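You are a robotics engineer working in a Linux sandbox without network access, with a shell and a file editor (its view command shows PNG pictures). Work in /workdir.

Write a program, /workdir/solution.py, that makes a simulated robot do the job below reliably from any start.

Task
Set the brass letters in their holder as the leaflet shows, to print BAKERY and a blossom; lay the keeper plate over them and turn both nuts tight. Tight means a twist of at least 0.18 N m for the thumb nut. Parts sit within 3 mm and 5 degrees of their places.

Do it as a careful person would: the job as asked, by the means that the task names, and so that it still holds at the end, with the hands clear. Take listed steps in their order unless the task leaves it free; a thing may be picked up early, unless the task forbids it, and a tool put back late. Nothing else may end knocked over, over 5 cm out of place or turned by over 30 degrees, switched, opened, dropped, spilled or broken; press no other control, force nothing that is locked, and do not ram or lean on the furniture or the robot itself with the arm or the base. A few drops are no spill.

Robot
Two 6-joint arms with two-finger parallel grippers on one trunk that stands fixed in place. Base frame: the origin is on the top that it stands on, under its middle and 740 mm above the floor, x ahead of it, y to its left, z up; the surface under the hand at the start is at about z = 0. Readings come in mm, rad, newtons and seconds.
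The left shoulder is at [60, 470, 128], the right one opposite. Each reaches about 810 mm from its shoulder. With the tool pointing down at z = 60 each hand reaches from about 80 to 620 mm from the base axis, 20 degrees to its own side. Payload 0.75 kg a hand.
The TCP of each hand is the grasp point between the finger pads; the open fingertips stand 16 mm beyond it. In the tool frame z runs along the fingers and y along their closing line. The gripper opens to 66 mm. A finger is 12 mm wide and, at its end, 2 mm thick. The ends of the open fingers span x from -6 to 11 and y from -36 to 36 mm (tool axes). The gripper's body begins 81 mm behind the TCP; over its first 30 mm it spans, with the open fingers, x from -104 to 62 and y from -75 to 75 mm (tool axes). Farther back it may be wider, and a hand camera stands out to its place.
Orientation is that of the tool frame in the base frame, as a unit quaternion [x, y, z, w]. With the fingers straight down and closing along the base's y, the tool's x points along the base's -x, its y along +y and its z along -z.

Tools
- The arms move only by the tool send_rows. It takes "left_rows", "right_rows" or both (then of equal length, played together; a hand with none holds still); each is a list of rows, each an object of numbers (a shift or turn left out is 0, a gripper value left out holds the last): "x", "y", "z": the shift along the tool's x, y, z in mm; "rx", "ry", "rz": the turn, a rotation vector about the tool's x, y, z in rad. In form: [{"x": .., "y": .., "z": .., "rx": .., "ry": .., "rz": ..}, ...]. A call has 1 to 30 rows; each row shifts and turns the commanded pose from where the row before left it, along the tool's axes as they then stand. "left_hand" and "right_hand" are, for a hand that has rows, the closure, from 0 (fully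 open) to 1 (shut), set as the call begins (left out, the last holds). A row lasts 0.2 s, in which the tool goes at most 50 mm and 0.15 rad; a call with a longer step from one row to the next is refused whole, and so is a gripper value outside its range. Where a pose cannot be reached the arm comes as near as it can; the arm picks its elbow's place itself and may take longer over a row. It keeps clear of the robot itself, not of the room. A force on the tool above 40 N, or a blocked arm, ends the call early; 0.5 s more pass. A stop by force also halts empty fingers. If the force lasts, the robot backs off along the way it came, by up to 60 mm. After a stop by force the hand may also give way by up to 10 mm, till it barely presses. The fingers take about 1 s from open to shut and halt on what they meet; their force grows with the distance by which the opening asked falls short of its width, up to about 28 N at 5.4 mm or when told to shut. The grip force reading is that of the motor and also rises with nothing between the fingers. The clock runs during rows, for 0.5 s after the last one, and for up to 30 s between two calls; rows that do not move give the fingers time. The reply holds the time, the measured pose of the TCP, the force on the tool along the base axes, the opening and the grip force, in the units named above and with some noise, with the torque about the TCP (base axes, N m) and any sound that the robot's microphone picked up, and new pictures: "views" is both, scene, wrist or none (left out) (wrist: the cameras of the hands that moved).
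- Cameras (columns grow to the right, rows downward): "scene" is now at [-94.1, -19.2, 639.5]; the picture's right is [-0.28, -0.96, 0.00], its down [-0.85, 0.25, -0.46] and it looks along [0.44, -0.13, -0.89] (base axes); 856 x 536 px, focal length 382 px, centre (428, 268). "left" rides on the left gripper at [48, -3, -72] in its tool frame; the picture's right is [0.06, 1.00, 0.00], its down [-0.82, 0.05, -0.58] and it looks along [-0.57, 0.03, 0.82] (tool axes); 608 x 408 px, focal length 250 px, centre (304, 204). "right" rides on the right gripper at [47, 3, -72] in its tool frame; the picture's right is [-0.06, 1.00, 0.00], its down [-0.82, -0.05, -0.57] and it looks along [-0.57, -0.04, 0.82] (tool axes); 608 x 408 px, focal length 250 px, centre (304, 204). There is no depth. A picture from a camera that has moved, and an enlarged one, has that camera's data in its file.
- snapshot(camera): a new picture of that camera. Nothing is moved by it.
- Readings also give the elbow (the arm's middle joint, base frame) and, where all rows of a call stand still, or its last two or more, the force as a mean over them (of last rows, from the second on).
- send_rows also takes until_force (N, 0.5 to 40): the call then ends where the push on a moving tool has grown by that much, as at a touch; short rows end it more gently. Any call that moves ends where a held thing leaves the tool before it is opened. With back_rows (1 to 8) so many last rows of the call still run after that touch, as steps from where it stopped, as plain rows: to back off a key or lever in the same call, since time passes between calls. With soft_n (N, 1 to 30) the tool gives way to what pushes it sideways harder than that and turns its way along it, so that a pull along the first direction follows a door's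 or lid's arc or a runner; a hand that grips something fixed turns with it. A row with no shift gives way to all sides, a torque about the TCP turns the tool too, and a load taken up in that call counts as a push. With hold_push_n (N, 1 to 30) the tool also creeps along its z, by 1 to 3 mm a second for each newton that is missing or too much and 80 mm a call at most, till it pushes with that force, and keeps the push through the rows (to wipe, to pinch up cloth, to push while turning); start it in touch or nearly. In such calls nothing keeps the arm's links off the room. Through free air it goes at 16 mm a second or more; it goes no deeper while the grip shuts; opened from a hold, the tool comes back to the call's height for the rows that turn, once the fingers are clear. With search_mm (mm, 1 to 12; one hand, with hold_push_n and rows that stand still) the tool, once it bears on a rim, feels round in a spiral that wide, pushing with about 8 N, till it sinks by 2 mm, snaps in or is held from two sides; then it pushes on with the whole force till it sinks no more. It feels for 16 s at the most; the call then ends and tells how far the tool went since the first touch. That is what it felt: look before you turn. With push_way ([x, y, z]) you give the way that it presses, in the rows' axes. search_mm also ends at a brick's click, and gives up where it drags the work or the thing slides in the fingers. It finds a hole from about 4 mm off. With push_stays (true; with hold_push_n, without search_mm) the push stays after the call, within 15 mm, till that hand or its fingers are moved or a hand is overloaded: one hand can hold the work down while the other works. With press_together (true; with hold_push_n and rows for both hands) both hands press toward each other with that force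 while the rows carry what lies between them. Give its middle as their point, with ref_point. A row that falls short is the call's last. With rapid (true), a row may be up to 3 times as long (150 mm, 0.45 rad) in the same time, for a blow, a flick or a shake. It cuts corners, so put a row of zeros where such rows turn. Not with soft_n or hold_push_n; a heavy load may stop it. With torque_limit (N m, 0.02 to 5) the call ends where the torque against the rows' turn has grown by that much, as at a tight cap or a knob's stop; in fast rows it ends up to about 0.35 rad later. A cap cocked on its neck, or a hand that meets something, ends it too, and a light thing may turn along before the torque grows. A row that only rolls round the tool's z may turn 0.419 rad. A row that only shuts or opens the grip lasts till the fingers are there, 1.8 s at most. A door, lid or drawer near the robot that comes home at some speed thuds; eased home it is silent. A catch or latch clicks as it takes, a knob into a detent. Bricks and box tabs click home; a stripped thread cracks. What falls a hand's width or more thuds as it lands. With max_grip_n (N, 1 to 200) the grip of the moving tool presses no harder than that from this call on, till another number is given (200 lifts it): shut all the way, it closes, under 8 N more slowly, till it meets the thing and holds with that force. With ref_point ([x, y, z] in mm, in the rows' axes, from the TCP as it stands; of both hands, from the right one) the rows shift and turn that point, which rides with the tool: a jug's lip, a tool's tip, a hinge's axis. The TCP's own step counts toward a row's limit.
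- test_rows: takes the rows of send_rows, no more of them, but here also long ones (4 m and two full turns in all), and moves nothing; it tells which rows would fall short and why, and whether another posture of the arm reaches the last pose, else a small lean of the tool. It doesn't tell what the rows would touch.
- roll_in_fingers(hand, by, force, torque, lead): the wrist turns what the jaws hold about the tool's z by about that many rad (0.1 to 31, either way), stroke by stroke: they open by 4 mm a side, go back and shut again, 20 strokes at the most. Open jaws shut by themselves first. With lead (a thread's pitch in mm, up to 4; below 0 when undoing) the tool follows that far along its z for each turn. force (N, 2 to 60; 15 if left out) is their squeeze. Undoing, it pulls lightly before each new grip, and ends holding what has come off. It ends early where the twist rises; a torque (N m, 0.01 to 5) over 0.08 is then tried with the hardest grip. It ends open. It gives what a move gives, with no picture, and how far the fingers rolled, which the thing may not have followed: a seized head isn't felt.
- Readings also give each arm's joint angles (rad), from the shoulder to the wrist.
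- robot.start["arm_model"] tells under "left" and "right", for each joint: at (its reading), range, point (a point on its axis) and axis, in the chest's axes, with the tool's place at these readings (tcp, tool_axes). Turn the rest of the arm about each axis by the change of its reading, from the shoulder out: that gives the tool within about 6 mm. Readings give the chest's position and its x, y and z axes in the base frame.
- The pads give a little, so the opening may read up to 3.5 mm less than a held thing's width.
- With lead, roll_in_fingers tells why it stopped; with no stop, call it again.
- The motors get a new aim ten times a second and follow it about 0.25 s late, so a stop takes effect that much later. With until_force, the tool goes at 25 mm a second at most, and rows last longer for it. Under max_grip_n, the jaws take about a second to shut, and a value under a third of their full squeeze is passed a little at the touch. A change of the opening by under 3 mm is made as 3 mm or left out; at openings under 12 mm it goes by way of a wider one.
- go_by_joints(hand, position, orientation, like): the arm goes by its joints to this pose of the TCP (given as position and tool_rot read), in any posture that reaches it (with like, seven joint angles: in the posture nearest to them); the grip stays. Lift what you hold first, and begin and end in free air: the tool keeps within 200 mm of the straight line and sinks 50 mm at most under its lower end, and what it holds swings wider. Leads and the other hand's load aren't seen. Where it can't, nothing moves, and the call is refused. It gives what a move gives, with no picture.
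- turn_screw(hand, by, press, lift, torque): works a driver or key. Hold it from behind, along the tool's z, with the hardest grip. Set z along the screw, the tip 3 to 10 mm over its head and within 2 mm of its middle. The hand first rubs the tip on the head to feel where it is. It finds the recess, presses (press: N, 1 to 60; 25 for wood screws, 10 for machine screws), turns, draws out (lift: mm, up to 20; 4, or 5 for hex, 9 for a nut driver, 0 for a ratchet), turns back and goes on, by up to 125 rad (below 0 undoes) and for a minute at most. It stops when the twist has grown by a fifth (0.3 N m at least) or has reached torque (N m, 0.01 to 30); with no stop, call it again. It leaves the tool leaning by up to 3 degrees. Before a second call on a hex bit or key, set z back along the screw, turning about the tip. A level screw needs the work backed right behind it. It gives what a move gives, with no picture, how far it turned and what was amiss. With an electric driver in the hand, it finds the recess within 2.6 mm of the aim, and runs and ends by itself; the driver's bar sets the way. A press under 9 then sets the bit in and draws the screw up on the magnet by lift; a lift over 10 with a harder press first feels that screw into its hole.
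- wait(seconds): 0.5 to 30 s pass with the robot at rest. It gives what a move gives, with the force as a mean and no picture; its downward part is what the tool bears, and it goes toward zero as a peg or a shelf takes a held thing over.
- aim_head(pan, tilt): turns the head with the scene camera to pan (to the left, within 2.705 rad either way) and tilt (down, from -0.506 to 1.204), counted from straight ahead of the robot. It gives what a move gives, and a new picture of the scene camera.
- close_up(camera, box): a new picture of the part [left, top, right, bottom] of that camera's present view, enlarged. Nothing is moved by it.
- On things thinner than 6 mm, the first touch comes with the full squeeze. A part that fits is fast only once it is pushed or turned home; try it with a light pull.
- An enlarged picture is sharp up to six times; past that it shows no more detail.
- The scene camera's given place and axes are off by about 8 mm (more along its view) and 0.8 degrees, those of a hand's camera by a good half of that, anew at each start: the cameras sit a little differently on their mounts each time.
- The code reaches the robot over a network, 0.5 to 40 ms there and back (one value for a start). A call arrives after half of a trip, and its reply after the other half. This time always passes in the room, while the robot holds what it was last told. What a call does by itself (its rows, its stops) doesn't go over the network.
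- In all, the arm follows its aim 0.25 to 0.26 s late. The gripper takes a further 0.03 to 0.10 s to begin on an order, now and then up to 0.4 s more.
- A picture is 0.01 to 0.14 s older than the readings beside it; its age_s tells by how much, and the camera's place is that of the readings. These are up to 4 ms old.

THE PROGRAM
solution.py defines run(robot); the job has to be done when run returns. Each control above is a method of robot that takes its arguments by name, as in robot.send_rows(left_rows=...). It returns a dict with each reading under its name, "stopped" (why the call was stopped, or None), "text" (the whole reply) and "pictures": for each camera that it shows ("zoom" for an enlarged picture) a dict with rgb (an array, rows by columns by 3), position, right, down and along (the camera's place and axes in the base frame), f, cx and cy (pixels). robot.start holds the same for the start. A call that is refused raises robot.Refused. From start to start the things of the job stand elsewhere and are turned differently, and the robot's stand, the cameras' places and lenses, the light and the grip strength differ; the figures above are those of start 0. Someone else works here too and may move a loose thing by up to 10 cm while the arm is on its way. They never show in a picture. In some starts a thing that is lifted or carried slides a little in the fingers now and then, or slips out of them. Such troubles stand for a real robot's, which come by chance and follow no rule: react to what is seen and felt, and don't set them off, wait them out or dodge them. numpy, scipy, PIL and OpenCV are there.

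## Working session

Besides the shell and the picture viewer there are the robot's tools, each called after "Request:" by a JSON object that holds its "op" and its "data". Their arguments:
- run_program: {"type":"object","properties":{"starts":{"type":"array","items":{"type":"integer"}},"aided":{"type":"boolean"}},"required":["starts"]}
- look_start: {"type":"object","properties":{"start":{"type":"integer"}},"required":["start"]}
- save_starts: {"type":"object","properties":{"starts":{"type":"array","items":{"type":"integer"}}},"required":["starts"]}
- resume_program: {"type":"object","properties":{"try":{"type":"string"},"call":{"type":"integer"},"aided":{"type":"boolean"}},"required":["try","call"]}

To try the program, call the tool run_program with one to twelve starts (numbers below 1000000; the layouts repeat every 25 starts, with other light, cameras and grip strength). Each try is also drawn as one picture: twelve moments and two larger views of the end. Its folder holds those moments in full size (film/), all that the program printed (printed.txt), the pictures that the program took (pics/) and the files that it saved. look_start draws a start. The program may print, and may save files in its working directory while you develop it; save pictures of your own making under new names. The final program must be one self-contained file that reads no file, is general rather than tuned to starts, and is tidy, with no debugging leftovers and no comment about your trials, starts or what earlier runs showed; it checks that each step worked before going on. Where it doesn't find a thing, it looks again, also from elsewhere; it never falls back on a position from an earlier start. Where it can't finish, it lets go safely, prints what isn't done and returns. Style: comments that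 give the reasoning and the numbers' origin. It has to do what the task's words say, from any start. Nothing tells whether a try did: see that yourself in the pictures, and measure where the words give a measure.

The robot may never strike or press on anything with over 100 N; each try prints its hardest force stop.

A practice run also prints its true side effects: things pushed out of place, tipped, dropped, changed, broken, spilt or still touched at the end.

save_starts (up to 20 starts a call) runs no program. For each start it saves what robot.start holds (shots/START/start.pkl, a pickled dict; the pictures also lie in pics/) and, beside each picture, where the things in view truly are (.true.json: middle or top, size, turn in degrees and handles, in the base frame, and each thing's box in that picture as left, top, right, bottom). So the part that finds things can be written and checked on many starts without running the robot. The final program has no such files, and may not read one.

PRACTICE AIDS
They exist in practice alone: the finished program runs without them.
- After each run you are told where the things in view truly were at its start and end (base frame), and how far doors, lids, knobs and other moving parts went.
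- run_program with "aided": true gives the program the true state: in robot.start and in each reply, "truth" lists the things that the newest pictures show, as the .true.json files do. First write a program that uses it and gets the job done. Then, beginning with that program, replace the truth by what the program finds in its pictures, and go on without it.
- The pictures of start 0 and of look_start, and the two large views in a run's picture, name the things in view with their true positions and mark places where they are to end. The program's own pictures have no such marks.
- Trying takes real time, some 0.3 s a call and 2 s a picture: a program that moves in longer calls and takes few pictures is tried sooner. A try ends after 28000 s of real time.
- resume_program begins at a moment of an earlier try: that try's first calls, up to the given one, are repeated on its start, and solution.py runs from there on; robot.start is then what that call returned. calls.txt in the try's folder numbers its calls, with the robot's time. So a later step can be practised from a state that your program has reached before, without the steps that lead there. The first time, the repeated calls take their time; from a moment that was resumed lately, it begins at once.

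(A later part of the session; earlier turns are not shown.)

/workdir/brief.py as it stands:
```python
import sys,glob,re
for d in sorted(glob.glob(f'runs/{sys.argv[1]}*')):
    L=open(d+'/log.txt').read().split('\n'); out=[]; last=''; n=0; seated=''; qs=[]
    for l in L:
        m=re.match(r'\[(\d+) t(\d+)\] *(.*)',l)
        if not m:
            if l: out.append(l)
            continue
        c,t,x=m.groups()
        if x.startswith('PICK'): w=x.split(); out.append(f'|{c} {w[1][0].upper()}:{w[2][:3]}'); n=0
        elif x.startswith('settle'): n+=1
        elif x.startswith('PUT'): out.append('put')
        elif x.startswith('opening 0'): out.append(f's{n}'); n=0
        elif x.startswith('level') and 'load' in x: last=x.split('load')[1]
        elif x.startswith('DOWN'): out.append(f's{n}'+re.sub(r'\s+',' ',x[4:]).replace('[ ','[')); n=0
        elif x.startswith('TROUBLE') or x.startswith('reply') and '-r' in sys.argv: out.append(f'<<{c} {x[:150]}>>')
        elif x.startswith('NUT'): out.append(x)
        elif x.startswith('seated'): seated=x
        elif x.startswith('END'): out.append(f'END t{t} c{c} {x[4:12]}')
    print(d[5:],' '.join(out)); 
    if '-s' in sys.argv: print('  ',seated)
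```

```bash
cd /workdir && ls && cat build.sh && wc -l src/*.py && ls runs | tail -20
```

```text
b.sh
brief.py
build.sh
dev
inj.sh
k.sh
mont.py
ov.py
pics
runs
shots
solution.py
src
src_022
src_029
src_035
src_041
src_050
src_055
src_056
src_075
src_079
start0
tab.py
#!/bin/bash
# ./build.sh [dev]
cd /workdir
python3 - "$@" <<'PY'
import glob,sys
parts=[open(f).read().strip('\n') for f in sorted(glob.glob('src/p*.py'))]
s=parts[0]+'\n\n'+'\n\n\n'.join(parts[1:])+'\n'
for a in sys.argv[1:]: s+=open('dev/debug.py' if a=='dev' else a).read()
open('solution.py','w').write(s)
compile(s,'solution.py','exec'); print(len(s.split('\n')),'lines')
PY
    7 src/p0_head.py
   82 src/p1_geom.py
  171 src/p2_vision.py
  178 src/p3_parts.py
  291 src/p4_scene.py
  297 src/p5_arm.py
  587 src/p6_job.py
 1613 total
075_start1018
075_start1029
075_start1188
075_start138
076_start1029
077_start1029
078_start1029
079_start148
079_start149
079_start150
079_start151
079_start152
079_start153
079_start154
079_start155
079_start156
079_start157
079_start158
079_start159
080_start148
```

```bash
cd /workdir && cat src/p6_job.py
```

```text
# ---------------------------------------------------------------------------
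# The job
# ---------------------------------------------------------------------------

SPARE = 7.0                             # gap at each finger as it comes down or lets go
EMPTY = 7.0                             # an opening under this holds none of the parts
TILTED = [8, 8, 8, 0.05, 0.05, 0.05]    # spread of a fit in a hand's picture
LEAN, LOW_LEAN = 0.75, 0.65             # then the gripper's body nearly touches the table: at a block, at a nut
TIGHT = 0.18                            # N m, as the task asks
FIRST_TURN = 1.2                        # a third of it already takes a nut into its thread
PITCH = 1.0                             # of the M6 thread


def grasp(part, spin=0, lean=0.0, middle=None):
    """The tool's pose in a part's axes, spun by some degrees and leaning about the closing line."""
    height = part.tips + 4 * abs(np.sin(lean))
    # A nut that is spun has to lie near the axis that the wrist rolls about.
    middle = middle or (1.5 if part.round and lean == 0 else PAD)
    return shift(z=height) @ turn(z=np.radians(spin)) @ turn(y=lean) @ DOWN @ shift(-middle, 0, -TIP)


def righting(part, hold):
    """How to put down a part that is held so. A tipped block is turned back as far as the hand can
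    lean, if that brings it within 0.4 rad of its next stable attitude, into which it then sinks."""
    angle = min(part.tipped, (LOW_LEAN if part in NUT.lying else LEAN) + np.arctan2(-hold[0, 2], -hold[2, 2]))
    useful = part.tipped and abs(hold[1, 1]) > 0.99 and angle > part.tipped - 0.4
    return part.resting(turn(y=-angle)) if useful else None


def span(part, hold):
    """The part's width between the fingers."""
    if part is KEEPER and abs(hold[1, 3]) > RAIL / 2:
        return PLATE[1] - WINDOW[1]
    return 2 * (part.grip[1] if part.round else np.abs(hold[:2, 1]) @ part.grip)


def room_for(arm, T, opening, boxes):
    """The room (mm) that arm and hand have to spare at the tool pose T; below 0 there is none."""
    reach = min(leeway(arm.side, T), leeway(arm.side, raised(T, CRUISE - T[2, 3])))
    if reach < 0:
        return reach - 100
    tips = [f[:4] + (f[4:8] - f[:4]) * s for f in fingers(opening) for s in (0, 0.3, 0.6, 1)]
    body, tips = carry(T, GRIPPER), carry(T, np.concatenate(tips))
    return min(reach, body[:, 2].min() - 4, room(np.r_[body, tips], boxes)) if tips[:, 2].min() > 0 else -100


def room_to_take(arm, part, T, hold, boxes):
    return room_for(arm, T @ hold, span(part, hold) + 2 * SPARE, boxes)


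class Job:
    def __init__(self, robot):
        self.link = Link(robot)
        self.left, self.right = Arm(self.link, "left"), Arm(self.link, "right")
        self.scene = Scene(self.link)
        self.tight = set()
        self.misses = collections.Counter()  # vain tries to take a thing, by the way of taking it
        self.variant = 0                # 1 or 2 after a failed step: then the hand looks from elsewhere

    # ----- getting about

    def travel(self, arm, goal):
        leaflet = shift(400) @ ACROSS if self.scene.leaflet is None else self.scene.leaflet
        arm.bend()
        arm.fly(arm.route(goal, leaflet))
        arm.leads = []

    def park(self, arm, inward=0):
        """Out to the side, where the hand hides nothing from the head camera."""
        y = SHOULDERS[arm.side][1]
        goal = shift(270, y - np.sign(y) * inward, 220) @ turn(z=np.pi) @ DOWN
        if apart(arm.tool, goal) > 20:
            self.travel(arm, goal)

    def prepare(self, arm):
        """Calibrate the hand's camera; if the fingers don't show well, over another background."""
        for inward in (0, 60, 120, 180):
            if not arm.calibrated:
                self.park(arm, inward)
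                arm.calibrate()
        self.park(arm)
        if not arm.calibrated:
            raise Trouble(f"the {arm.side} camera doesn't make out its fingers")
        # The robot tests a way with the fingers as they stand, so they stand about as they will at a part.
        if not 35 < arm.opening < 46:
            arm.set_opening(41)

    # ----- taking and putting down

    def sight(self, arm, part, T, first):
        """The part's pose near T, as the hand's camera sees it."""
        if part is LUMP:
            return arm.expected(T) if first else T
        view = arm.look(carry(T, (0, 0, part.top)), 1.0 if part is KEEPER else 2.5)
        lean = tilt(T)                  # of a keeper that fell
        if first and (part.round or part.tipped):
            # There is no glyph to search for, and polished faces may show light or dark.
            guesses = [T @ shift(x, y) for x in range(-16, 17, 4) for y in range(-16, 17, 4)]
            T = best_fit(view, part.edges, guesses, part.spread, 2, arm.hidden(view))[0]
        elif first:
            T = search(view, part.mark, T, 18, 1.5, fan(9, 1.5))[0]
        T, quality = fit(view, part.edges, T, part.spread, 1.5, arm.hidden(view))
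        if quality < 0.5 or abs(tilt(T) - lean) > 0.15:
            raise Trouble(f"the {part.name} is not where it was")
        return T if lean > 0.01 else arm.level(T)

    def reach(self, arm, part, T, hold):
        """Bring the open fingers down beside the part; returns its pose as the hand sees it."""
        above = part.top + 5 - carry(hold, (0, 0, TIP))[2]
        lookout = arm.aloft(T @ raised(hold, above + 20 + 10 * self.variant))
        self.travel(arm, raised(lookout, 5))
        arm.set_opening(span(part, hold) + 2 * SPARE)
        arm.settle(lookout)
        surveyed, T = T, self.sight(arm, part, T, True)
        arm.errors.append((surveyed, (T - surveyed)[:3, 3]))
        # Two pictures have to agree, or someone is just moving it.
        for _ in range(6):
            arm.settle(arm.aloft(T @ raised(hold, above)))
            before, T = T, self.sight(arm, part, T, False)
            if apart(before, T) < 2.5 and apart(arm.tool, arm.aloft(T @ raised(hold, above))) < 1.5:
                break
        else:
            raise Trouble(f"the hand doesn't come to rest over the {part.name}")
        arm.move([T @ hold], 8)
        short = (arm.tool - T @ hold)[2, 3]
        if 1.5 < short < 5:             # so little is the joints' friction
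            arm.command([raised(arm.aim, -short)], 4)
        if (arm.tool - T @ hold)[2, 3] > 3:
            raise Trouble(f"the fingers didn't get down beside the {part.name}")
        return T

    def pick(self, arm, part, T, hold):
        T = self.reach(arm, part, T, hold)
        arm.set_opening(0)
        # A block that is taken askew either stays so or turns square to the pads.
        skew = 0 if part.round else (heading(hold @ DOWN) + np.pi / 4) % (np.pi / 2) - np.pi / 4
        miss, skew = min((abs(span(part, turn(z=-a) @ hold) - 1.2 - arm.opening), a) for a in (0, skew))
        if miss > part.play:
            raise Trouble(f"the fingers missed the {part.name}")
        T = T @ turn(z=skew)
        arm.load, arm.grip, arm.source = part, inv(arm.tool) @ T, arm.tool
        arm.grip[1, 3] = inv(hold)[1, 3]  # the fingers centre it
        arm.rise(55)
        self.check_grip(arm)

    def check_grip(self, arm, view=None, down=False):
        """Measure anew how the load sits in the fingers: it may have slid."""
        part = arm.load
        if arm.opening < EMPTY:
            arm.load = None
            raise Trouble(f"the {part.name} slipped out of the fingers")
        if part is LUMP:
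            return
        if part is KEEPER:
            view = arm.look(carry(arm.tool, (-40, 0, TIP)), 2.0)  # only its far end tells its place lengthwise
        view = view or arm.look(carry(arm.tool, (4, 0, 10)), 2.5)
        # Of a block in the holder only the top shows, and it can only have been pushed up.
        edges, spread = (part.mark, [0.05, 0.3, 4, 1e-4, 1e-4, 0.01]) if down else (part.edges, part.spread)
        before, hidden = arm.held, arm.hidden(view, False)
        T, quality = fit(view, edges, before, spread, 1.5, hidden)
        if quality < 0.6 and not down:
            slid = [before @ shift(x, 0, z) @ turn(y=a) for x in (-4, 0, 4) for z in (0, -4) for a in fan(8, 8)]
            T, quality = best_fit(view, edges, slid, spread, 1.5, hidden)
        if quality < 0.45:
            raise Trouble(f"the {part.name} sits badly in the fingers")
        arm.grip = inv(arm.tool) @ T

    def let_go(self, arm):
        arm.set_opening(arm.opening + 2 * SPARE)
        arm.load = None
        arm.rise(45)

    def put_down(self, arm, T):
        """Set the load down at T; with None, where it was taken from."""
        goal = arm.source if T is None else arm.expected(T) @ inv(arm.grip)
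        self.travel(arm, arm.aloft(raised(goal, 40)))
        arm.settle(arm.aloft(raised(goal, 14)))
        # The table's height is known only to some millimetres: go down till the hand stays behind.
        for depth in range(-8, 15, 3):
            arm.move([raised(goal, -depth)], 8)
            if arm.tool[2, 3] > goal[2, 3] - depth + 3:
                break
        self.let_go(arm)

    def spot_for(self, uses, boxes):
        """A clear place on the table that suits all these uses: (arm, part, its attitude there, hold)."""
        def spare(S):
            least = 25
            for arm, part, attitude, hold in uses:
                if least > 0:
                    least = min(least, room_to_take(arm, part, S @ attitude, hold, boxes))
            return least

        spots = [shift(x, y) for x in range(60, 380, 15) for y in range(-375, 120, 15)]
        spots = [S @ turn(z=k * np.pi / 2) for S in spots if room(carry(S, oval(20, 20, 5)), boxes) > 3
                 for k in range(-1, 3)]
        spots.sort(key=lambda S: apart(S, shift(200, -100)) / 100 - spare(S))
        return next((S for S in spots[:12] if spare(S) > 2 and all(
            arm.reaches(S @ attitude @ hold, self.scene.leaflet, 6) for arm, _, attitude, hold in uses)), None)

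    def free_spot(self, arm, part, hold, boxes):
        """A pose in which this hand can put the part down and the right hand can take it well."""
        if part is KEEPER:
            spots = [self.scene.rest @ turn(z=a) for a in (0, np.pi)]
            return next((S for S in spots if arm.reaches(S @ hold, self.scene.leaflet, 6)), None)
        attitude = righting(part, hold)
        then = grasp(part, lean=LEAN if part.tipped and attitude is None else 0)
        attitude = shift() if attitude is None else attitude
        spot = self.spot_for([(arm, part, attitude, hold), (self.right, part, shift(), then)], boxes)
        return None if spot is None else spot @ attitude

    def ways(self, thing, boxes):
        """The ways of taking a thing that leave room, the plainest first."""
        part, found = thing.part, []
        # Leaning, the hand gets in beside a shoulder or the mast.
        leans = np.arange(-3, 4) * LEAN / 3
        for arm, spin, lean, at in itertools.product((self.right, self.left), part.spins, leans, part.handles):
            own = spin % part.period    # the rest of the spin leaves the part as it is
            T, hold = thing.T @ turn(z=np.radians(spin - own)), nudge(at) @ grasp(part, own, lean)
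            spare = room_to_take(arm, part, T, hold, boxes)
            if spare < -1.5:
                continue
            # Only the upright right hand, square to the thing, can go on to set it.
            direct = arm is self.right and part is not LUMP and not any((lean, own, *at[:2], at[3], part.tipped))
            key = (arm.side, spin, lean, at, *np.round(thing.blob[:2, 3] / 20))
            # Costs count as millimetres of room; what costs 40 is a last resort.
            costs = (15 * (not direct), 12 * abs(lean), abs((own + 45) % 90 - 45) / 2, 10 * self.misses[key],
                     norm(np.multiply(at[:4], (0.1, 0.3, 1, 40))), abs(wrap(heading(T @ hold @ DOWN) + np.pi / 2)) / 2,
                     40 * (righting(part, hold) is None), 40 * (spare < 0), -min(spare, 6))
            found.append((sum(costs), key, arm, T, hold, direct))
        return [way[1:] for way in sorted(found, key=lambda way: way[0])]

    def fetch(self, thing):
        """Get the thing into the right hand; False if it first had to be put within its reach."""
        self.scene.vain.append(thing.blob)
        if len(self.scene.vain) % 3 == 0 and thing.part is not KEEPER:
            # Missed twice: it doesn't lie as it seems to.
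            thing = Thing(LUMP, self.scene.ground(thing.blob), thing.blob)
        self.scene.loose = [other for other in self.scene.loose if apart(other.blob, thing.blob) > 12]
        part, boxes = thing.part, self.scene.obstacles(keeper=thing.part is not KEEPER)
        for play, (key, arm, T, hold, direct) in itertools.product((7, 2), self.ways(thing, boxes)[:50]):
            if not arm.reaches(arm.expected(T) @ hold, self.scene.leaflet, play):
                continue
            spot = None if direct else self.free_spot(arm, part, hold, boxes)
            if direct or spot is not None:
                self.misses[key] += 1
                try:
                    self.pick(arm, part, T, hold)
                except Shortfall:
                    self.scene.vain.pop()  # that is no sign that it lies otherwise
                    raise
                self.misses.clear()
                self.scene.vain.clear()
                if not direct:
                    self.put_down(arm, spot)
                return direct
        raise Trouble(f"no hand can get at the {part.name}")

    # ----- blocks and keeper

    def sight_holder(self, arm, view, holder, first):
        """The holder's pose from its own edges and the glyphs that are set."""
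        seated, hidden = self.scene.seated, arm.hidden(view)
        glyphs = [placed(T, part.mark) for part, T in seated]
        if first and seated:
            holder = search(view, np.concatenate(glyphs), holder, 18, 1.5, fan(6, 1))[0]
        elif first:
            holder = search(view, HOLDER.mark[HOLDER.mark[:, 0, 0] > 40], holder, 18, 0.8, fan(6, 1))[0]
            holder = fit(view, HOLDER.mark, holder, TILTED, 2.5, hidden)[0]
        edges = placed(self.scene.cover, KEEPER.edges) if self.scene.covered else HOLDER.edges
        edges = edges[view.shows(carry(holder, edges[:, 0]))]
        behind = view.cover([carry(holder @ T, solid) for part, T in seated for solid in part.solids])
        edges = edges[behind[tuple(view.project(carry(holder, edges[:, 0]))[:, ::-1].astype(int).T)] == 0]
        # The arm's tilt error hardly changes over a short way, and one picture tells it only to a degree.
        spread, slack = (TILTED, 2) if first else ([3, 3, 3, 0.003, 0.003, 0.02], 1.2)
        # Only the pocket's end and a stud tell an empty holder's place lengthwise; the load may have hidden them.
        guesses = [holder @ shift(x) for x in ((0,) if seated or first else (0, -3, 3, -6, 6))]
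        holder, quality = best_fit(view, np.concatenate([edges, *glyphs]), guesses, spread, slack, hidden)
< truncated lines 279-298 >
...corners = arm.load.body
        for _ in range(8):
            arm.settle(holder @ place @ inv(arm.grip))
            holder = self.observe(arm, holder)
            if (np.abs(carry(inv(holder @ place) @ arm.held, corners) - corners)[:, :2] < tolerance).all():
                break
        return holder

    def set_block(self, thing):
        if not self.fetch(thing):
            return
        arm, place = self.right, slot(self.scene.seated, thing.part)

        def tool_at(x, z):
            return holder @ place @ shift(x, 0, z) @ inv(arm.grip)

        # An empty holder is known by its end, which shows only from further along.
        holder = self.approach(arm, place @ shift(0 if self.scene.seated else 40, 0, RELIEF + 14))
        for _ in range(4):
            # The whole row has 1.5 mm of play. So each block comes down beside its neighbour and, once
            # its foot is in, pushes the row together: the soft joints turn 4 mm too far into some 5 N.
            # The last has to lean on its neighbour before it meets the rim.
            holder = self.align(arm, holder, place @ shift(-2.5, 0, RELIEF + 4), (1.5, 0.8))
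            entry = [(2.5, DEPTH + 4), (3, DEPTH)] if thing.part is LINE[-1] else [(-1, DEPTH + 1), (0, 3)]
            arm.move([tool_at(*at) for at in [(-2.5, RELIEF - 3), *entry, (4, 2.5), (3, 0), (2, -2)]], 4)
            holder = self.observe(arm, holder, down=True)
            if (inv(holder @ place) @ arm.held)[2, 3] < DEPTH / 2.5:
                return self.let_go(arm)
            # Up and away from the neighbour, so as not to drag it along.
            arm.move([tool_at(-5, 6), tool_at(-5, RELIEF + 14)], 10)
        raise Trouble(f"the {thing.part.name} doesn't go home")

    def sink_keeper(self, arm, holder, goal):
        """Lower the keeper over the blocks; True if both its ends got past their faces."""
        def ends():
            return carry(inv(self.observe(arm, holder)) @ arm.held, [(WINDOW[0], 0, 0), (-WINDOW[0], 0, 0)])[:, 2]

        # In short stages: pressed onto the blocks with 10 N it would twist out of the fingers.
        for z in (10, 7, 4):
            arm.move([raised(goal, z)], 4)
            if arm.tool[2, 3] > goal[2, 3] + z + 2.5 and arm.lift < -6:
                break
        right, left = ends()
        if abs(right - left) > 4:
            # One end hangs on its block. The other is on its stud, which limits a push lengthwise.
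            push = shift(*holder[:3, 0] * 12 * np.sign(right - left))
            arm.move([raised(goal, 4), push @ raised(goal, 4), raised(goal, 4)], 4)
            right, left = ends()
        return max(right, left) < FACE - DEPTH - 3.5

    def examine_keeper(self, T):
        """The pose of a keeper that fell or was moved. It may lean on something, which shows only from close by."""
        boxes = self.scene.obstacles()
        planes = [self.scene.seen_at(T, z) @ turn(x=a) @ turn(y=b)
                  for z in (6, 18, 30) for a in fan(40, 10) for b in fan(6, 6)]
        # From over one end, it shows whole between the open fingers.
        for arm, y, x, spin in itertools.product((self.right, self.left), (0, -40, 40), (85, 50), (0, np.pi)):
            lookout = shift(*T[:2, 3], CRUISE + 10 * self.variant) @ turn(z=heading(T) + spin) @ shift(x, y) @ DOWN
            if room_for(arm, lookout, OPEN, boxes) > 0 and arm.reaches(lookout, self.scene.leaflet, 4):
                self.travel(arm, lookout)
                arm.set_opening(OPEN)
                view = arm.look(T[:3, 3], 1.0)
                guesses = [search(view, KEEPER.mark, plane, (25, 40), 0.6, fan(6, 2))[0] for plane in planes]
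                found, quality = best_fit(view, KEEPER_ENDS, guesses, [8, 8, 8, 0.1, 0.1, 0.1], 3, arm.hidden(view))
                self.park(arm)
                if quality > 0.74:
                    return found
        raise Trouble("no hand's camera makes out how the keeper lies")

    def lay_keeper(self):
        arm, scene = self.right, self.scene
        if norm(carry(scene.keeper, KEEPER.body) - carry(scene.rest, KEEPER.body), axis=1).max() > 5:
            scene.place_keeper(self.examine_keeper(scene.keeper))
        if not self.fetch(Thing(KEEPER, scene.keeper, scene.keeper)):
            return
        # Its holes clear the studs by 1 mm and its window the row by 1.2 mm: aim between the two. Seen at
        # a slant, its rounded edges put it 1.2 mm too far off. The wrist rolls 0.007 rad on as it sinks.
        middle = shift(-1.2, np.mean([T[1, 3] for _, T in self.scene.seated]) / 2) @ turn(z=-0.007)
        holder = self.approach(arm, raised(middle, RELIEF - DEPTH + 13))
        for aside in (0, 0, -1.2, 1.2, -0.6, 0.6):
            place = shift(aside) @ middle
            holder = self.align(arm, holder, raised(place, RELIEF - DEPTH + 3), (0.7, 0.9))
            goal = holder @ place @ inv(arm.grip)
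            if self.sink_keeper(arm, holder, goal):
                arm.move([raised(goal, 2)], 4)
                return self.let_go(arm)
            arm.draw_up(18)
        raise Trouble("the keeper doesn't go home")

    # ----- the nuts

    def sweep(self, arm, x):
        """The headings, first and last, between which the hand can turn a nut on this stud."""
        stud = shift(*carry(self.scene.holder, (x, 0, THICK)))
        outward = np.arctan2(*(stud[:2, 3] - SHOULDERS[arm.side][:2])[::-1])
        tall = [box for box in self.scene.obstacles() if box[1][2] > 50]
        runs = itertools.groupby(outward - np.arange(0.4, 5.9, 0.1),
                                 lambda a: room_for(arm, stud @ turn(z=a) @ grasp(NUT), OPEN, tall) > 0)
        headings = max((list(run) for free, run in runs if free), key=len, default=[])
        if len(headings) < 20:
            raise Trouble("the hand has no room to turn the nut")
        return headings[3 * self.variant], headings[-1]

    def sight_stud(self, arm, holder, x):
        """The place of a stud's tip in the holder's axes, as this hand sees both."""
        view = arm.look(carry(holder, (x, 0, STUD_TOP)), 4)
        guesses = [holder @ shift(x + a, b) for a in np.arange(-4.5, 5, 1.5) for b in (-1.5, 0, 1.5)]
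        T, quality = best_fit(view, STUD_TIP, guesses, LEVEL, 0.5)
        if quality < 0.58:
            raise Trouble("the stud's tip is not in sight")
        return shift(*carry(inv(holder) @ T, (0, 0, STUD_TOP)))

    def stays(self, arm):
        """True if the nut between the fingers stands a light pull; else it is lifted off its stud."""
        arm.load = None                 # in its thread it must not be carried off: the holder would come along
        down, level = arm.aim, arm.tool[2, 3]
        # The first 8 mm or so of a lift only take up the joints' friction, which reads as 3 to 5 N.
        # The holder would come up from about 12 N on.
        for lift in range(4, 30, 2):
            arm.command([raised(down, lift)], 4)
            if arm.lift > 8:
                break
            if arm.tool[2, 3] > level + 5:
                arm.load = NUT
                arm.rise(20)
                return False
        arm.command([raised(down, 2)], 6)
        return True

    def catches(self, arm, tip):
        """Lower the nut on the stud's tip and turn it a little; True if it then stays there."""
        # It sinks by 1.1 mm to the thread; the rest of the way presses it there with some 6 N.
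        arm.move([tip @ shift(z=-2.7) @ inv(arm.grip)], 3)
        axis, arm.load = shift(*arm.held[:3, 3]), None
        arm.command([axis @ turn(z=-a) @ inv(axis) @ arm.aim for a in np.arange(0.1, FIRST_TURN, 0.1)], 3)
        return self.stays(arm)

    def turn_over(self, arm):
        """A nut takes the thread from one side only, and both look alike. From one lean to the
        other the hand turns it by 80 degrees, so it is stood on its rim halfway."""
        stages = [(part, grasp(part, lean=LEAN), part.resting(turn(y=-LEAN - LOW_LEAN))) for part in (NUT, *NUT.lying)]
        uses = [(arm, part, attitude, hold) for part, hold, turned in stages for attitude in (turned, shift())]
        spot = self.spot_for([*uses, (arm, NUT, shift(), inv(arm.grip))], self.scene.obstacles())
        if spot is None:
            raise Trouble("there is no room to turn the nut over")
        self.put_down(arm, spot)
        for part, hold, turned in stages:
            self.pick(arm, part, spot, hold)
            self.put_down(arm, spot @ turned)

    def start_nut(self, thing, x):
        """Set a nut on its stud and give it a first turn, so that it stays there."""
        if not self.fetch(thing):
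            return
        arm = self.right
        first, last = self.sweep(arm, x)
        # Along the row, the glyphs show between the fingers.
        along = np.clip(-np.pi / 2 - 0.15 * self.variant, last + FIRST_TURN, first)
        facing = turn(z=along - heading(self.scene.holder))
        # First from where the glyphs show; then from beside the stud, which the nut would hide.
        holder = self.approach(arm, shift(x - np.sign(x) * 30, 0, STUD_TOP + 18) @ facing)
        arm.settle(holder @ shift(x, 0, STUD_TOP + 10) @ facing @ shift(-17) @ inv(arm.grip))
        holder = self.observe(arm, holder)
        tip = self.sight_stud(arm, holder, x) @ facing
        # The chamfer takes the nut from 1.2 mm off; if it didn't, try round about.
        for aside in ((0.4, 0), (0.4, 0), (1.6, 0), (-0.8, 0), (0.4, 1.2), (0.4, -1.2)):
            holder = self.align(arm, holder, tip @ shift(*aside, 3), (0.5, 0.5))
            if self.catches(arm, holder @ tip @ shift(*aside)):
                return self.let_go(arm)
            if tilt(DOWN @ arm.grip) > 0.1:
                raise Trouble("the nut has tilted in the fingers")
        self.turn_over(arm)
        raise Trouble("the nut didn't catch its thread")

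    def grip_nut(self, arm):
        arm.set_opening(0)
        if not 2 * NUT_RADIUS - 4 < arm.opening < 2 * NUT_RADIUS + 2:
            raise Trouble("the fingers missed the nut")

    def run_down(self, arm, T, sweep):
        """Spin the nut at T down to the keeper, in strokes of this angle; returns where it then is."""
        hold = grasp(SET_NUT)
        T = self.reach(arm, SET_NUT, T, hold)
        start = arm.wrist
        for _ in range(int(9 * 2 * np.pi / sweep) + 2):  # 7 mm of thread, and some to spare
            self.grip_nut(arm)
            seated = arm.roll(sweep - (arm.wrist - start), 0.2, TIGHT * 0.8)
            sunk = PITCH * (arm.wrist - start) / (2 * np.pi)
            if seated:
                self.let_go(arm)
                return raised(T, -sunk)
            self.tight.clear()          # the keeper may settle, so the other nut is tried again
            arm.set_opening(2 * NUT_RADIUS + 2 * SPARE)
            arm.roll(start - arm.wrist, 0.4)
            arm.command([raised(arm.aim, -sunk)], 5)
            # Fingertips that sank onto the keeper would rub there and feign a tight nut.
            T = self.sight(arm, SET_NUT, raised(T, -sunk), False)
            if apart(arm.tool, T @ hold) > 3 or not -2.5 < (arm.tool - T @ hold)[2, 3] < 1.5:
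                arm.move([raised(arm.tool, 30)], 15)
                T = self.reach(arm, SET_NUT, T, hold)
        self.grip_nut(arm)
        arm.grip = inv(hold)
        if not self.stays(arm):
            self.turn_over(arm)
        raise Trouble("the nut didn't come down")

    def tighten(self, x):
        arm = self.right
        first, last = self.sweep(arm, x)
        T = self.run_down(arm, shift(*self.scene.nuts[x][:3, 3]) @ turn(z=first), first - last)
        # The last twist: slowly, and on the middle of the pads, where they slip only at some 0.35 N m.
        # The stop on torque leaves the joints' friction out. A weak grip gets a smaller margin.
        for margin in (1.6, 1.4, 1.25, 1.1):
            T = self.reach(arm, SET_NUT, T, grasp(SET_NUT, middle=PAD))
            self.grip_nut(arm)
            tight = arm.roll(0.6, 0.02, margin * TIGHT, PAD)
            self.let_go(arm)
            if tight:
                return self.tight.add(x)
        raise Trouble("the nut doesn't get tight")

    # ----- the whole

    def undone(self):
        scene = self.scene
        steps = [f"set the {part.name}" for part in LINE[len(scene.seated):]]
        steps += [] if scene.covered else ["lay the keeper on"]
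        for x, side in ((STUD, "right"), (-STUD, "left")):
            # A nut that is down shows 5 mm over the holder, one that is just started 12 mm.
            down = x in scene.nuts and scene.nuts[x][2, 3] < HOLDER_TOP + 9
            steps += [] if down and x in self.tight else [f"tighten the {side} nut"]
        return steps

    def step(self):
        """Do the first thing that the survey shows to be undone."""
        scene = self.scene
        x = STUD if "tighten the right nut" in self.undone() else -STUD
        if len(scene.seated) < len(LINE):
            self.set_block(scene.find(LINE[len(scene.seated)]))
        elif not scene.covered:
            self.lay_keeper()
        elif x in scene.nuts:
            self.tighten(x)
        else:
            self.start_nut(scene.find(NUT, 2 - len(scene.nuts)), x)

    def withdraw(self, arm):
        """Put down what the hand still holds, and park it."""
        if arm.load is not None and arm.opening > EMPTY:
            arm.rise(np.clip(CRUISE - arm.tool[2, 3], 0, 35))
            self.put_down(arm, self.free_spot(arm, arm.load, inv(arm.grip), self.scene.obstacles()))
        elif arm.shut:
            self.let_go(arm)
        self.park(arm)

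    def abandon(self, arm):
        """The last resort: lower the load where it is, till it touches, and let go."""
        if arm.load is not None:
            with contextlib.suppress(Trouble):
                arm.command([raised(arm.aim, -arm.held[2, 3] - 10)], 8, until_force=10)
        self.let_go(arm)

    def run(self):
        setbacks = Trouble, self.link.robot.Refused, ValueError, cv2.error  # the last two: a fit that ran wild
        rounds = collections.Counter()  # by the steps that are left
        while max(rounds.values(), default=0) < 12:
            try:
                for arm in (self.left, self.right):
                    self.withdraw(arm)
                    self.prepare(arm)
                self.scene.survey()
                if not self.undone():
                    return print("Done.")
                self.step()
                self.variant = 0
            except setbacks as trouble:
                print(f"Trying again: {trouble}.")
                self.variant = (self.variant + 1) % 3
            rounds[tuple(self.undone())] += 1
        for arm in (self.left, self.right):
            try:
                self.withdraw(arm)
            except setbacks:
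                with contextlib.suppress(*setbacks):
                    self.abandon(arm)
        print("Not done: " + ", ".join(self.undone()))


def run(robot):
    Job(robot).run()
```

```bash
cd /workdir && python brief.py 080 | head -80; grep -n "" runs/079_start155/calls.txt | sed -n 295,320p | cut -c1-200
```

```text
080_start148 NUT seek fallen B fallen part tipped 0.00 [269.  18.   0.] h-0.0 tilt[0. 0.] NUT seek B None |76 R:fal s2 put NUT seek fallen B B tipped 1.33 [ 221.4 -121.    -0. ] h40.9 tilt[0. 0.] |120 R:B s3 put NUT seek fallen B B tipped 1.33 [ 167.8 -119.5   -0. ] h3.4 tilt[ 0. -0.] |172 R:B <<176 TROUBLE the B is not where it was>> NUT seek fallen B B tipped 1.33 [ 201.9 -184.3   -0. ] h-179.0 tilt[ 0. -0.] |205 R:B s2 put NUT seek fallen B B tipped 1.81 [ 172.6 -122.2   -0. ] h1.0 tilt[0. 0.] |255 R:B s3 put |284 R:B s2 s2 [2.3 -0.5 0.1] END t745 c310 cpu 372.
295:295 484.0 s send_rows
296:296 485.4 s send_rows
297:297 485.4 s close_up
298:298 489.4 s send_rows
299:299 491.4 s send_rows
300:300 491.4 s close_up
301:301 491.4 s close_up
302:302 493.6 s send_rows
303:303 493.6 s close_up
304:304 496.4 s send_rows
305:305 496.4 s close_up
306:306 498.9 s send_rows
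307:307 500.2 s send_rows
308:308 506.2 s send_rows
309:309 508.1 s send_rows
310:310 509.1 s aim_head
311:311 511.3 s close_up
312:312 511.6 s close_up
313:313 512.0 s test_rows
314:314 512.0 s test_rows
315:315 513.1 s test_rows
316:316 513.1 s test_rows
317:317 515.9 s send_rows
318:318 517.8 s send_rows
319:319 519.7 s send_rows
320:320 519.8 s close_up
```

```bash
cd /workdir && cat src/p4_scene.py
```

```text
# ---------------------------------------------------------------------------
# The survey with the head camera
# ---------------------------------------------------------------------------

class Trouble(Exception):
    """A check failed: let go safely, look at the table again and carry on."""


class Shortfall(Trouble):
    """A pose was out of the arm's reach."""


class Link:
    """The robot, with its newest readings."""

    def __init__(self, robot):
        self.robot, self.readings = robot, dict(robot.start)

    def call(self, name, **arguments):
        reply = getattr(self.robot, name)(**arguments)
        self.readings.update(reply)
        return reply

    def close_up(self, camera, whole, point, zoom):
        """An enlarged view round a point; whole is that camera's plain view."""
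        full = np.array([whole.width, whole.height])
        corner = np.clip(whole.project(point) - full / zoom / 2, 0, full - full / zoom)
        box = [float(v) for v in (*corner, *(corner + full / zoom))]
        return View(self.call("close_up", camera=camera, box=box)["pictures"]["zoom"], whole.T)


class Thing:
    """Something loose: its part (None if unknown), its pose, and where its blob showed."""

    def __init__(self, part, T, blob):
        self.part, self.T, self.blob = part, T, blob


# The robot's own base plates and mast foot, by which the camera's mounting is corrected.
RIM = np.array([(-55, 415.5, 0), (-28, 415.5, 0), (18, 369.4, 0), (104, 369.4, 0), (166, 432.8, 0), (166, 520, 0)])
PLATES = np.r_[edge(RIM[::-1], DARK, 3, closed=False), edge(RIM * (1, -1, 1), DARK, 3, closed=False)]
MAST_FOOT = edge(oval(50, 50, 41, 32)[np.arange(-10, 11)], GREY_ON_TABLE, 3, closed=False)
LEAFLET = 210, 141                      # half sides; it leans back by 20 degrees from its lower edge
LEAFLET_FACE = turn(x=np.radians(70)) @ shift(y=LEAFLET[1])
LEAFLET_FOOT = edge([(LEAFLET[0], 0, 0), (-LEAFLET[0], 0, 0)], BRIGHT, 3, closed=False)
HEAD_POSES = [(-0.05, 1.2), (0.6, 1.2), (-0.7, 1.2), (0.0, 0.9)]  # the first shows the whole table
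ACROSS = turn(z=-np.pi / 2)             # x to the robot's right, y ahead
LEVEL = [10, 10, 1e-3, 1e-5, 1e-5, 0.1]  # spread of a fit for what lies flat at a known height


def fan(half_angle, step):
    return np.radians(np.arange(-half_angle, half_angle + step / 2, step))


def slot(seated, part):
    """Where the next block belongs in the holder: hard against its neighbour."""
    end = seated[-1][1][0, 3] - seated[-1][0].half[0] if seated else POCKET[0]
    return shift(end - part.half[0], 0, -DEPTH)


class Scene:
    def __init__(self, link):
        self.link = link
        self.view = self.correction = self.holder = self.leaflet = self.rest = self.keeper = self.cover = None
        self.loose, self.seated, self.nuts, self.covered = [], [], {}, False
        self.clutter = None             # blobs that were unknown from the start, such as a table leg
        self.vain = []                  # blobs that a hand went for since it last got hold of something
        self.firsts, self.earlier = {}, None  # the first picture of each state of the work, and of the present one

    def look(self, pan, tilt):
        self.view = View(self.link.call("aim_head", pan=pan, tilt=tilt)["pictures"]["scene"])
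        if self.correction is None:
            self.correction = self.calibrate(self.view)
        self.view.T = self.view.T @ self.correction

    def survey(self):
        for head in HEAD_POSES:
            self.look(*head)
            if self.find_holder() and self.find_keeper():
                self.inspect_holder()
                state = len(self.seated), self.covered, len(self.nuts)
                self.earlier = self.firsts.setdefault(state, (self.view.log, self.view.T))
                return self.find_loose()
        raise Trouble("the holder or its keeper is not in sight")

    @staticmethod
    def calibrate(view):
        # The plates are 740 mm apart, so an error in the camera's height has to be searched for too.
        guesses = [search(view, PLATES, shift(z=z), 35, 0.4, fan(3, 0.5))[0] for z in range(-50, 51, 10)]
        # Fitted in the camera's own axes, in which its mounting errors are given.
        edges, spread = placed(inv(view.T), np.r_[PLATES, MAST_FOOT]), [8, 8, 12, 0.015, 0.015, 0.015]
        T, quality = best_fit(view, edges, [T @ view.T for T in guesses], spread, 6, prior=view.T)
        if quality < 0.6:
            raise Trouble("the robot's base is not in sight")
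        return inv(T) @ view.T

    def zoom(self, T, zoom):
        return self.link.close_up("scene", self.view, T[:3, 3], zoom)

    def seen_at(self, T, z):
        """Where the thing is that shows at T, if its height is z."""
        return pose(self.view.at_height(self.view.project(T[:3, 3]), z), T[:3, :3])

    def find_holder(self):
        if self.holder is None:
            middle = shift(250, -60) @ ACROSS
            self.leaflet = search(self.view, LEAFLET_FOOT, middle @ shift(y=150), (260, 150), 0.4, fan(35, 1))[0]
            holder, score = search(self.view, HOLDER.mark, raised(middle, HOLDER_TOP), (260, 220), 0.4, fan(88, 2))
            self.holder = holder if score > 0.5 else None
        return self.holder is not None

    def find_keeper(self):
        # If it fell and leans, it shows narrower or wider. The search stops short of the leaflet's pictures of it.
        marks = [placed(np.diag([1, width, 1, 1]), KEEPER.mark) for width in (1, 0.8, 0.6, 1.12)]
        start = shift(215, -60, REST_TOP) @ ACROSS
        T, score = best([search(self.view, mark, start, (330, 170), 0.4, fan(88, 2)) for mark in marks])
        if score < 0.4:
            return False
        view = self.zoom(T, 1600 / self.view.f)
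        T = search(view, KEEPER.mark, T, 12, 1.2, fan(3, 0.5))[0]
        # It lies on the table, its rest, the holder or the blocks. Its length in the picture tells which.
        heights = 0, REST_TOP, HOLDER_TOP, HOLDER_TOP - DEPTH + RELIEF
        self.keeper = best_fit(view, KEEPER_OUTLINE, [self.seen_at(T, z) for z in heights], LEVEL, 1.5)[0]
        if self.rest is None:
            self.rest = self.keeper
        return True

    def place_keeper(self, T):
        """T tells how the keeper leans, but a hand saw it, which is some millimetres and degrees off."""
        view = self.zoom(T, 1600 / self.view.f)
        found = search(view, KEEPER.mark, T, 14, 1.2, fan(8, 0.5))[0]
        self.keeper = fit(view, KEEPER_OUTLINE, self.seen_at(found, T[2, 3]), [10, 10, 2, 1e-5, 1e-5, 0.1], 1.5)[0]

    def inspect_holder(self):
        """Which blocks are set, and whether keeper and nuts are on."""
        view = self.zoom(self.holder, 1600 / self.view.f)  # takes in some 350 mm
        self.holder = fit(view, HOLDER.mark, self.holder, LEVEL, 3)[0]
        self.covered = False
        if abs(carry(inv(self.holder), self.keeper[:3, 3])[1]) > 45 or apart(self.keeper, self.holder) > 200:
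            self.holder = fit(view, HOLDER.edges, self.holder, LEVEL, 0.7)[0]
        else:
            # A keeper that rides on the blocks would show 5 mm too far ahead.
            keeper = fit(view, KEEPER_OUTLINE, self.seen_at(self.keeper, HOLDER_TOP), LEVEL, 3)[0]
            if norm(carry(keeper, KEEPER.body) - carry(self.holder, KEEPER.body), axis=1).max() < 3:
                self.keeper, self.cover, self.covered = keeper, inv(self.holder) @ keeper, True
            elif len(self.seated) == len(LINE):
                self.nuts = {}
                return                  # it hides the row
        self.seated = []
        for part in LINE:
            T, score = search(view, part.mark, self.holder @ slot(self.seated, part), (6, 4), 2, fan(4, 2))
            T = inv(self.holder) @ fit(view, part.mark, T, LEVEL, 0.5)[0]
            # The camera looks in at a slant, so a block that stands proud shows too far ahead.
            if score < 0.65 or abs(T[1, 3]) > 1.6:
                break
            self.seated.append((part, T))
        self.nuts = {}
        for x in (STUD, -STUD) if self.covered else ():
            # Slide the outline up the stud to the height at which it fits best.
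            T, score = best(search(view, SET_NUT.mark, self.holder @ shift(x, 0, z), 1.5, 2, [0])
                            for z in range(4, 16, 2))
            if score > 0.55:
                self.nuts[x] = fit(view, SET_NUT.mark, T, [0.05, 0.05, 5, 1e-5, 1e-5, 1e-5], 0.7,
                                   prior=self.holder @ shift(x, 0, THICK))[0]

    def blobs(self, masks):
        """Places where one of the masks holds something of a block's size."""
        plane, half, scale = shift(185, -70, 10), (300, 560), 0.5
        flat = self.view.flat(np.dstack(masks).astype(np.float32), plane, half, scale)
        spot = (cv2.GaussianBlur(flat, (0, 0), 6 * scale) - cv2.GaussianBlur(flat, (0, 0), 18 * scale)).max(2)
        peaks = (spot == cv2.dilate(spot, np.ones((13, 13)))) & (spot > 0.38)
        # A peak on the border is something large that is cut off there.
        return [shift(*(plane[:2, 3] + (at[::-1] + 1) / scale - half)) for at in np.argwhere(peaks[1:-1, 1:-1])]

    def colours(self):
        """Masks of what hasn't the table's hue, and of brass, which lacks blue even more than wood does."""
        hue = cv2.GaussianBlur(self.view.log[..., [0, 2]] - self.view.log[..., [1]], (0, 0), 0.8)
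        hue -= np.median(self.view.flat(hue, shift(180), (180, 330), 0.2).reshape(-1, 2), 0)
        return np.array([norm(hue, axis=2) > 0.2, hue[..., 1] < -0.33])

    def table_blobs(self):
        known = [carry(self.holder, np.r_[oblong(*HOLDER.half, -HOLDER_TOP), oblong(*HOLDER.half, -10)]),
                 carry(self.keeper, KEEPER.body), carry(self.rest, oblong(75, 28, -5)),
                 carry(self.leaflet @ LEAFLET_FACE, oblong(*LEAFLET))]
        return self.blobs(self.colours() & (self.view.cover(known) == 0))

    def fresh_blobs(self):
        """What has turned up since this step began. The grain changes the log by some 0.03."""
        change = np.abs(cv2.GaussianBlur(self.view.log - self.view.turned(*self.earlier), (0, 0), 0.8)).max(2)
        return self.blobs(self.colours() & (change > 0.12))

    def find_loose(self):
        before, self.loose = self.loose, []
        for blob in self.table_blobs():
            same = [thing for thing in before if apart(thing.blob, blob) < 5]
            self.loose.append(same[0] if same else Thing(*self.identify(blob), blob))
        if self.clutter is None:
            self.clutter = [thing.blob for thing in self.loose if thing.part is None]

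    def identify(self, blob):
        view = self.zoom(blob @ shift(z=10), 6)
        T, score = search(view, NUT.mark, blob, 14, 2, [0])
        if score > 0.5:
            return NUT, fit(view, NUT.edges, T, LEVEL, 0.7)[0]
        found = [(*search(view, part.mark, blob, 14, 2, fan(177, 6)), part) for part in BLOCKS.values()]
        # Weighted by length, or F would fit on every E and P on every R.
        T, score, part = max(found, key=lambda f: f[1] * np.sqrt(len(f[2].mark)))
        # The blossom looks the same every 60 degrees; its block doesn't.
        spins = fan(60, 60) if part is BLOCKS["blossom"] else [0]
        T, quality = best_fit(view, part.edges, [T @ turn(z=a) for a in spins], LEVEL, 0.7)
        return (part, T) if score > 0.7 and quality > 0.6 else (None, blob)

    def identify_tipped(self, blob, block):
        view = self.zoom(blob @ shift(z=10), 6)
        guesses = [blob @ shift(x, y) @ turn(z=a) for x in (-4, 0, 4) for y in (-4, 0, 4) for a in fan(170, 20)]
        spread = [4, 4, 1e-3, 1e-5, 1e-5, 0.2]
        T, quality, part = best((*best_fit(view, part.edges, guesses, spread, 2), part) for part in block.lying)
        return (part, T) if quality > 0.6 else (None, blob)

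    def ground(self, blob):
        """Where the thing is that makes this blob: on the keeper, the holder or the table."""
        for top in (self.keeper @ shift(z=THICK), self.holder):
            T = raised(self.seen_at(raised(blob, 10), top[2, 3] + 10), -10)
            if (np.abs(carry(inv(top), T[:3, 3]))[:2] < (PLATE[0], 30)).all():
                return T
        return blob

    def find_fallen(self, wanted):
        """It may lie tipped over or on something. If no outline fits, it is the likeliest unknown thing."""
        def besides(blobs, others):
            return [blob for blob in blobs if all(apart(blob, other) > 12 for other in others)]

        def doubt(thing):
            # A keeper that was only jolted makes new blobs too, and its corner looks like a block's.
            share = self.view.flat(brass, raised(thing.blob, 10), (10, 10), 0.5).mean()
            tries = len(self.vain) - len(besides(self.vain, [thing.blob]))
            return ((share if wanted is NUT else -share) + 0.5 * (thing.part is LUMP) + 0.3 * tries
                    + apart(thing.blob, self.holder) / 2000)

        blobs = [thing.blob for thing in self.loose if thing.part is None]
        blobs += besides(self.fresh_blobs(), [thing.blob for thing in self.loose])
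        brass, found = self.colours()[1].astype(np.float32), []
        for blob in besides(blobs, self.clutter):
            part, T = self.identify(self.ground(blob))
            if part is None and wanted.lying:
                part, T = self.identify_tipped(T, wanted)
            if part is wanted or part in wanted.lying:
                found.append(Thing(part, T, blob))
            # Nothing is carried beyond the shoulders. A nut on its stud may be in its thread: it isn't pulled at.
            elif part is None and abs(T[1, 3]) < 500 and besides([T], [self.holder @ shift(x) for x in (STUD, -STUD)]):
                found.append(Thing(LUMP, T, blob))
        return min(found, key=doubt, default=None)

    def seek(self, wanted):
        """Look again from other sides."""
        for head in HEAD_POSES[1:]:
            self.look(*head)
            for blob in self.table_blobs():
                part, T = self.identify(blob)
                if part is wanted:
                    return Thing(part, T, blob)
        return None

    def find(self, part, count=1):
        """One of so many like parts that should be loose. One that fell comes first: it may be in the way."""
        found = [thing for thing in self.loose if thing.part is part]
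        stray = self.find_fallen(part) if len(found) < count else None
        if not found and (stray is None or stray.part is LUMP):
            stray = self.seek(part) or stray
        if not found and stray is None:
            raise Trouble(f"the {part.name} is not in sight")
        return stray or min(found, key=lambda thing: thing.T[1, 3])

    def obstacles(self, keeper=True):
        """Boxes (pose of the middle, half sides) with the room to be left round each."""
        boxes = [(shift(z=350), (0, 0, 350), 33 + 6), (shift(), (0, 0, 0), 66)]  # the mast and its foot
        boxes += [(shift(*shoulder[:2], 60), (0, 0, 60), 85) for shoulder in SHOULDERS.values()]
        boxes.append((self.leaflet @ LEAFLET_FACE @ shift(z=-100), (*LEAFLET, 100), 15))  # with all behind it
        boxes.append((self.holder @ shift(z=-15), (*HOLDER.half, 8), 3))
        boxes.append((self.holder @ shift(z=-10), (PLATE[0], 26, 10), 2))
        boxes += [(self.holder @ shift(x), (13, 13, STUD_TOP + NUT_TOP), 2) for x in (STUD, -STUD)]
        boxes += [(self.holder @ T, (*part.half, part.top), 2) for part, T in self.seated]
        # The rest: two bars, joined by a low strip.
        boxes += [(self.rest @ shift(x, 0, -7), (7, 28, 7), 3) for x in (68, -68)]
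        boxes.append((self.rest @ shift(z=-11.5), (68, 10, 2.5), 2))
        if keeper:
            boxes.append((self.keeper, (*PLATE, THICK), 3))
        for thing in self.loose:
            part = thing.part or LUMP
            boxes.append((thing.T, (*part.half, part.top), 2))
        return boxes
```

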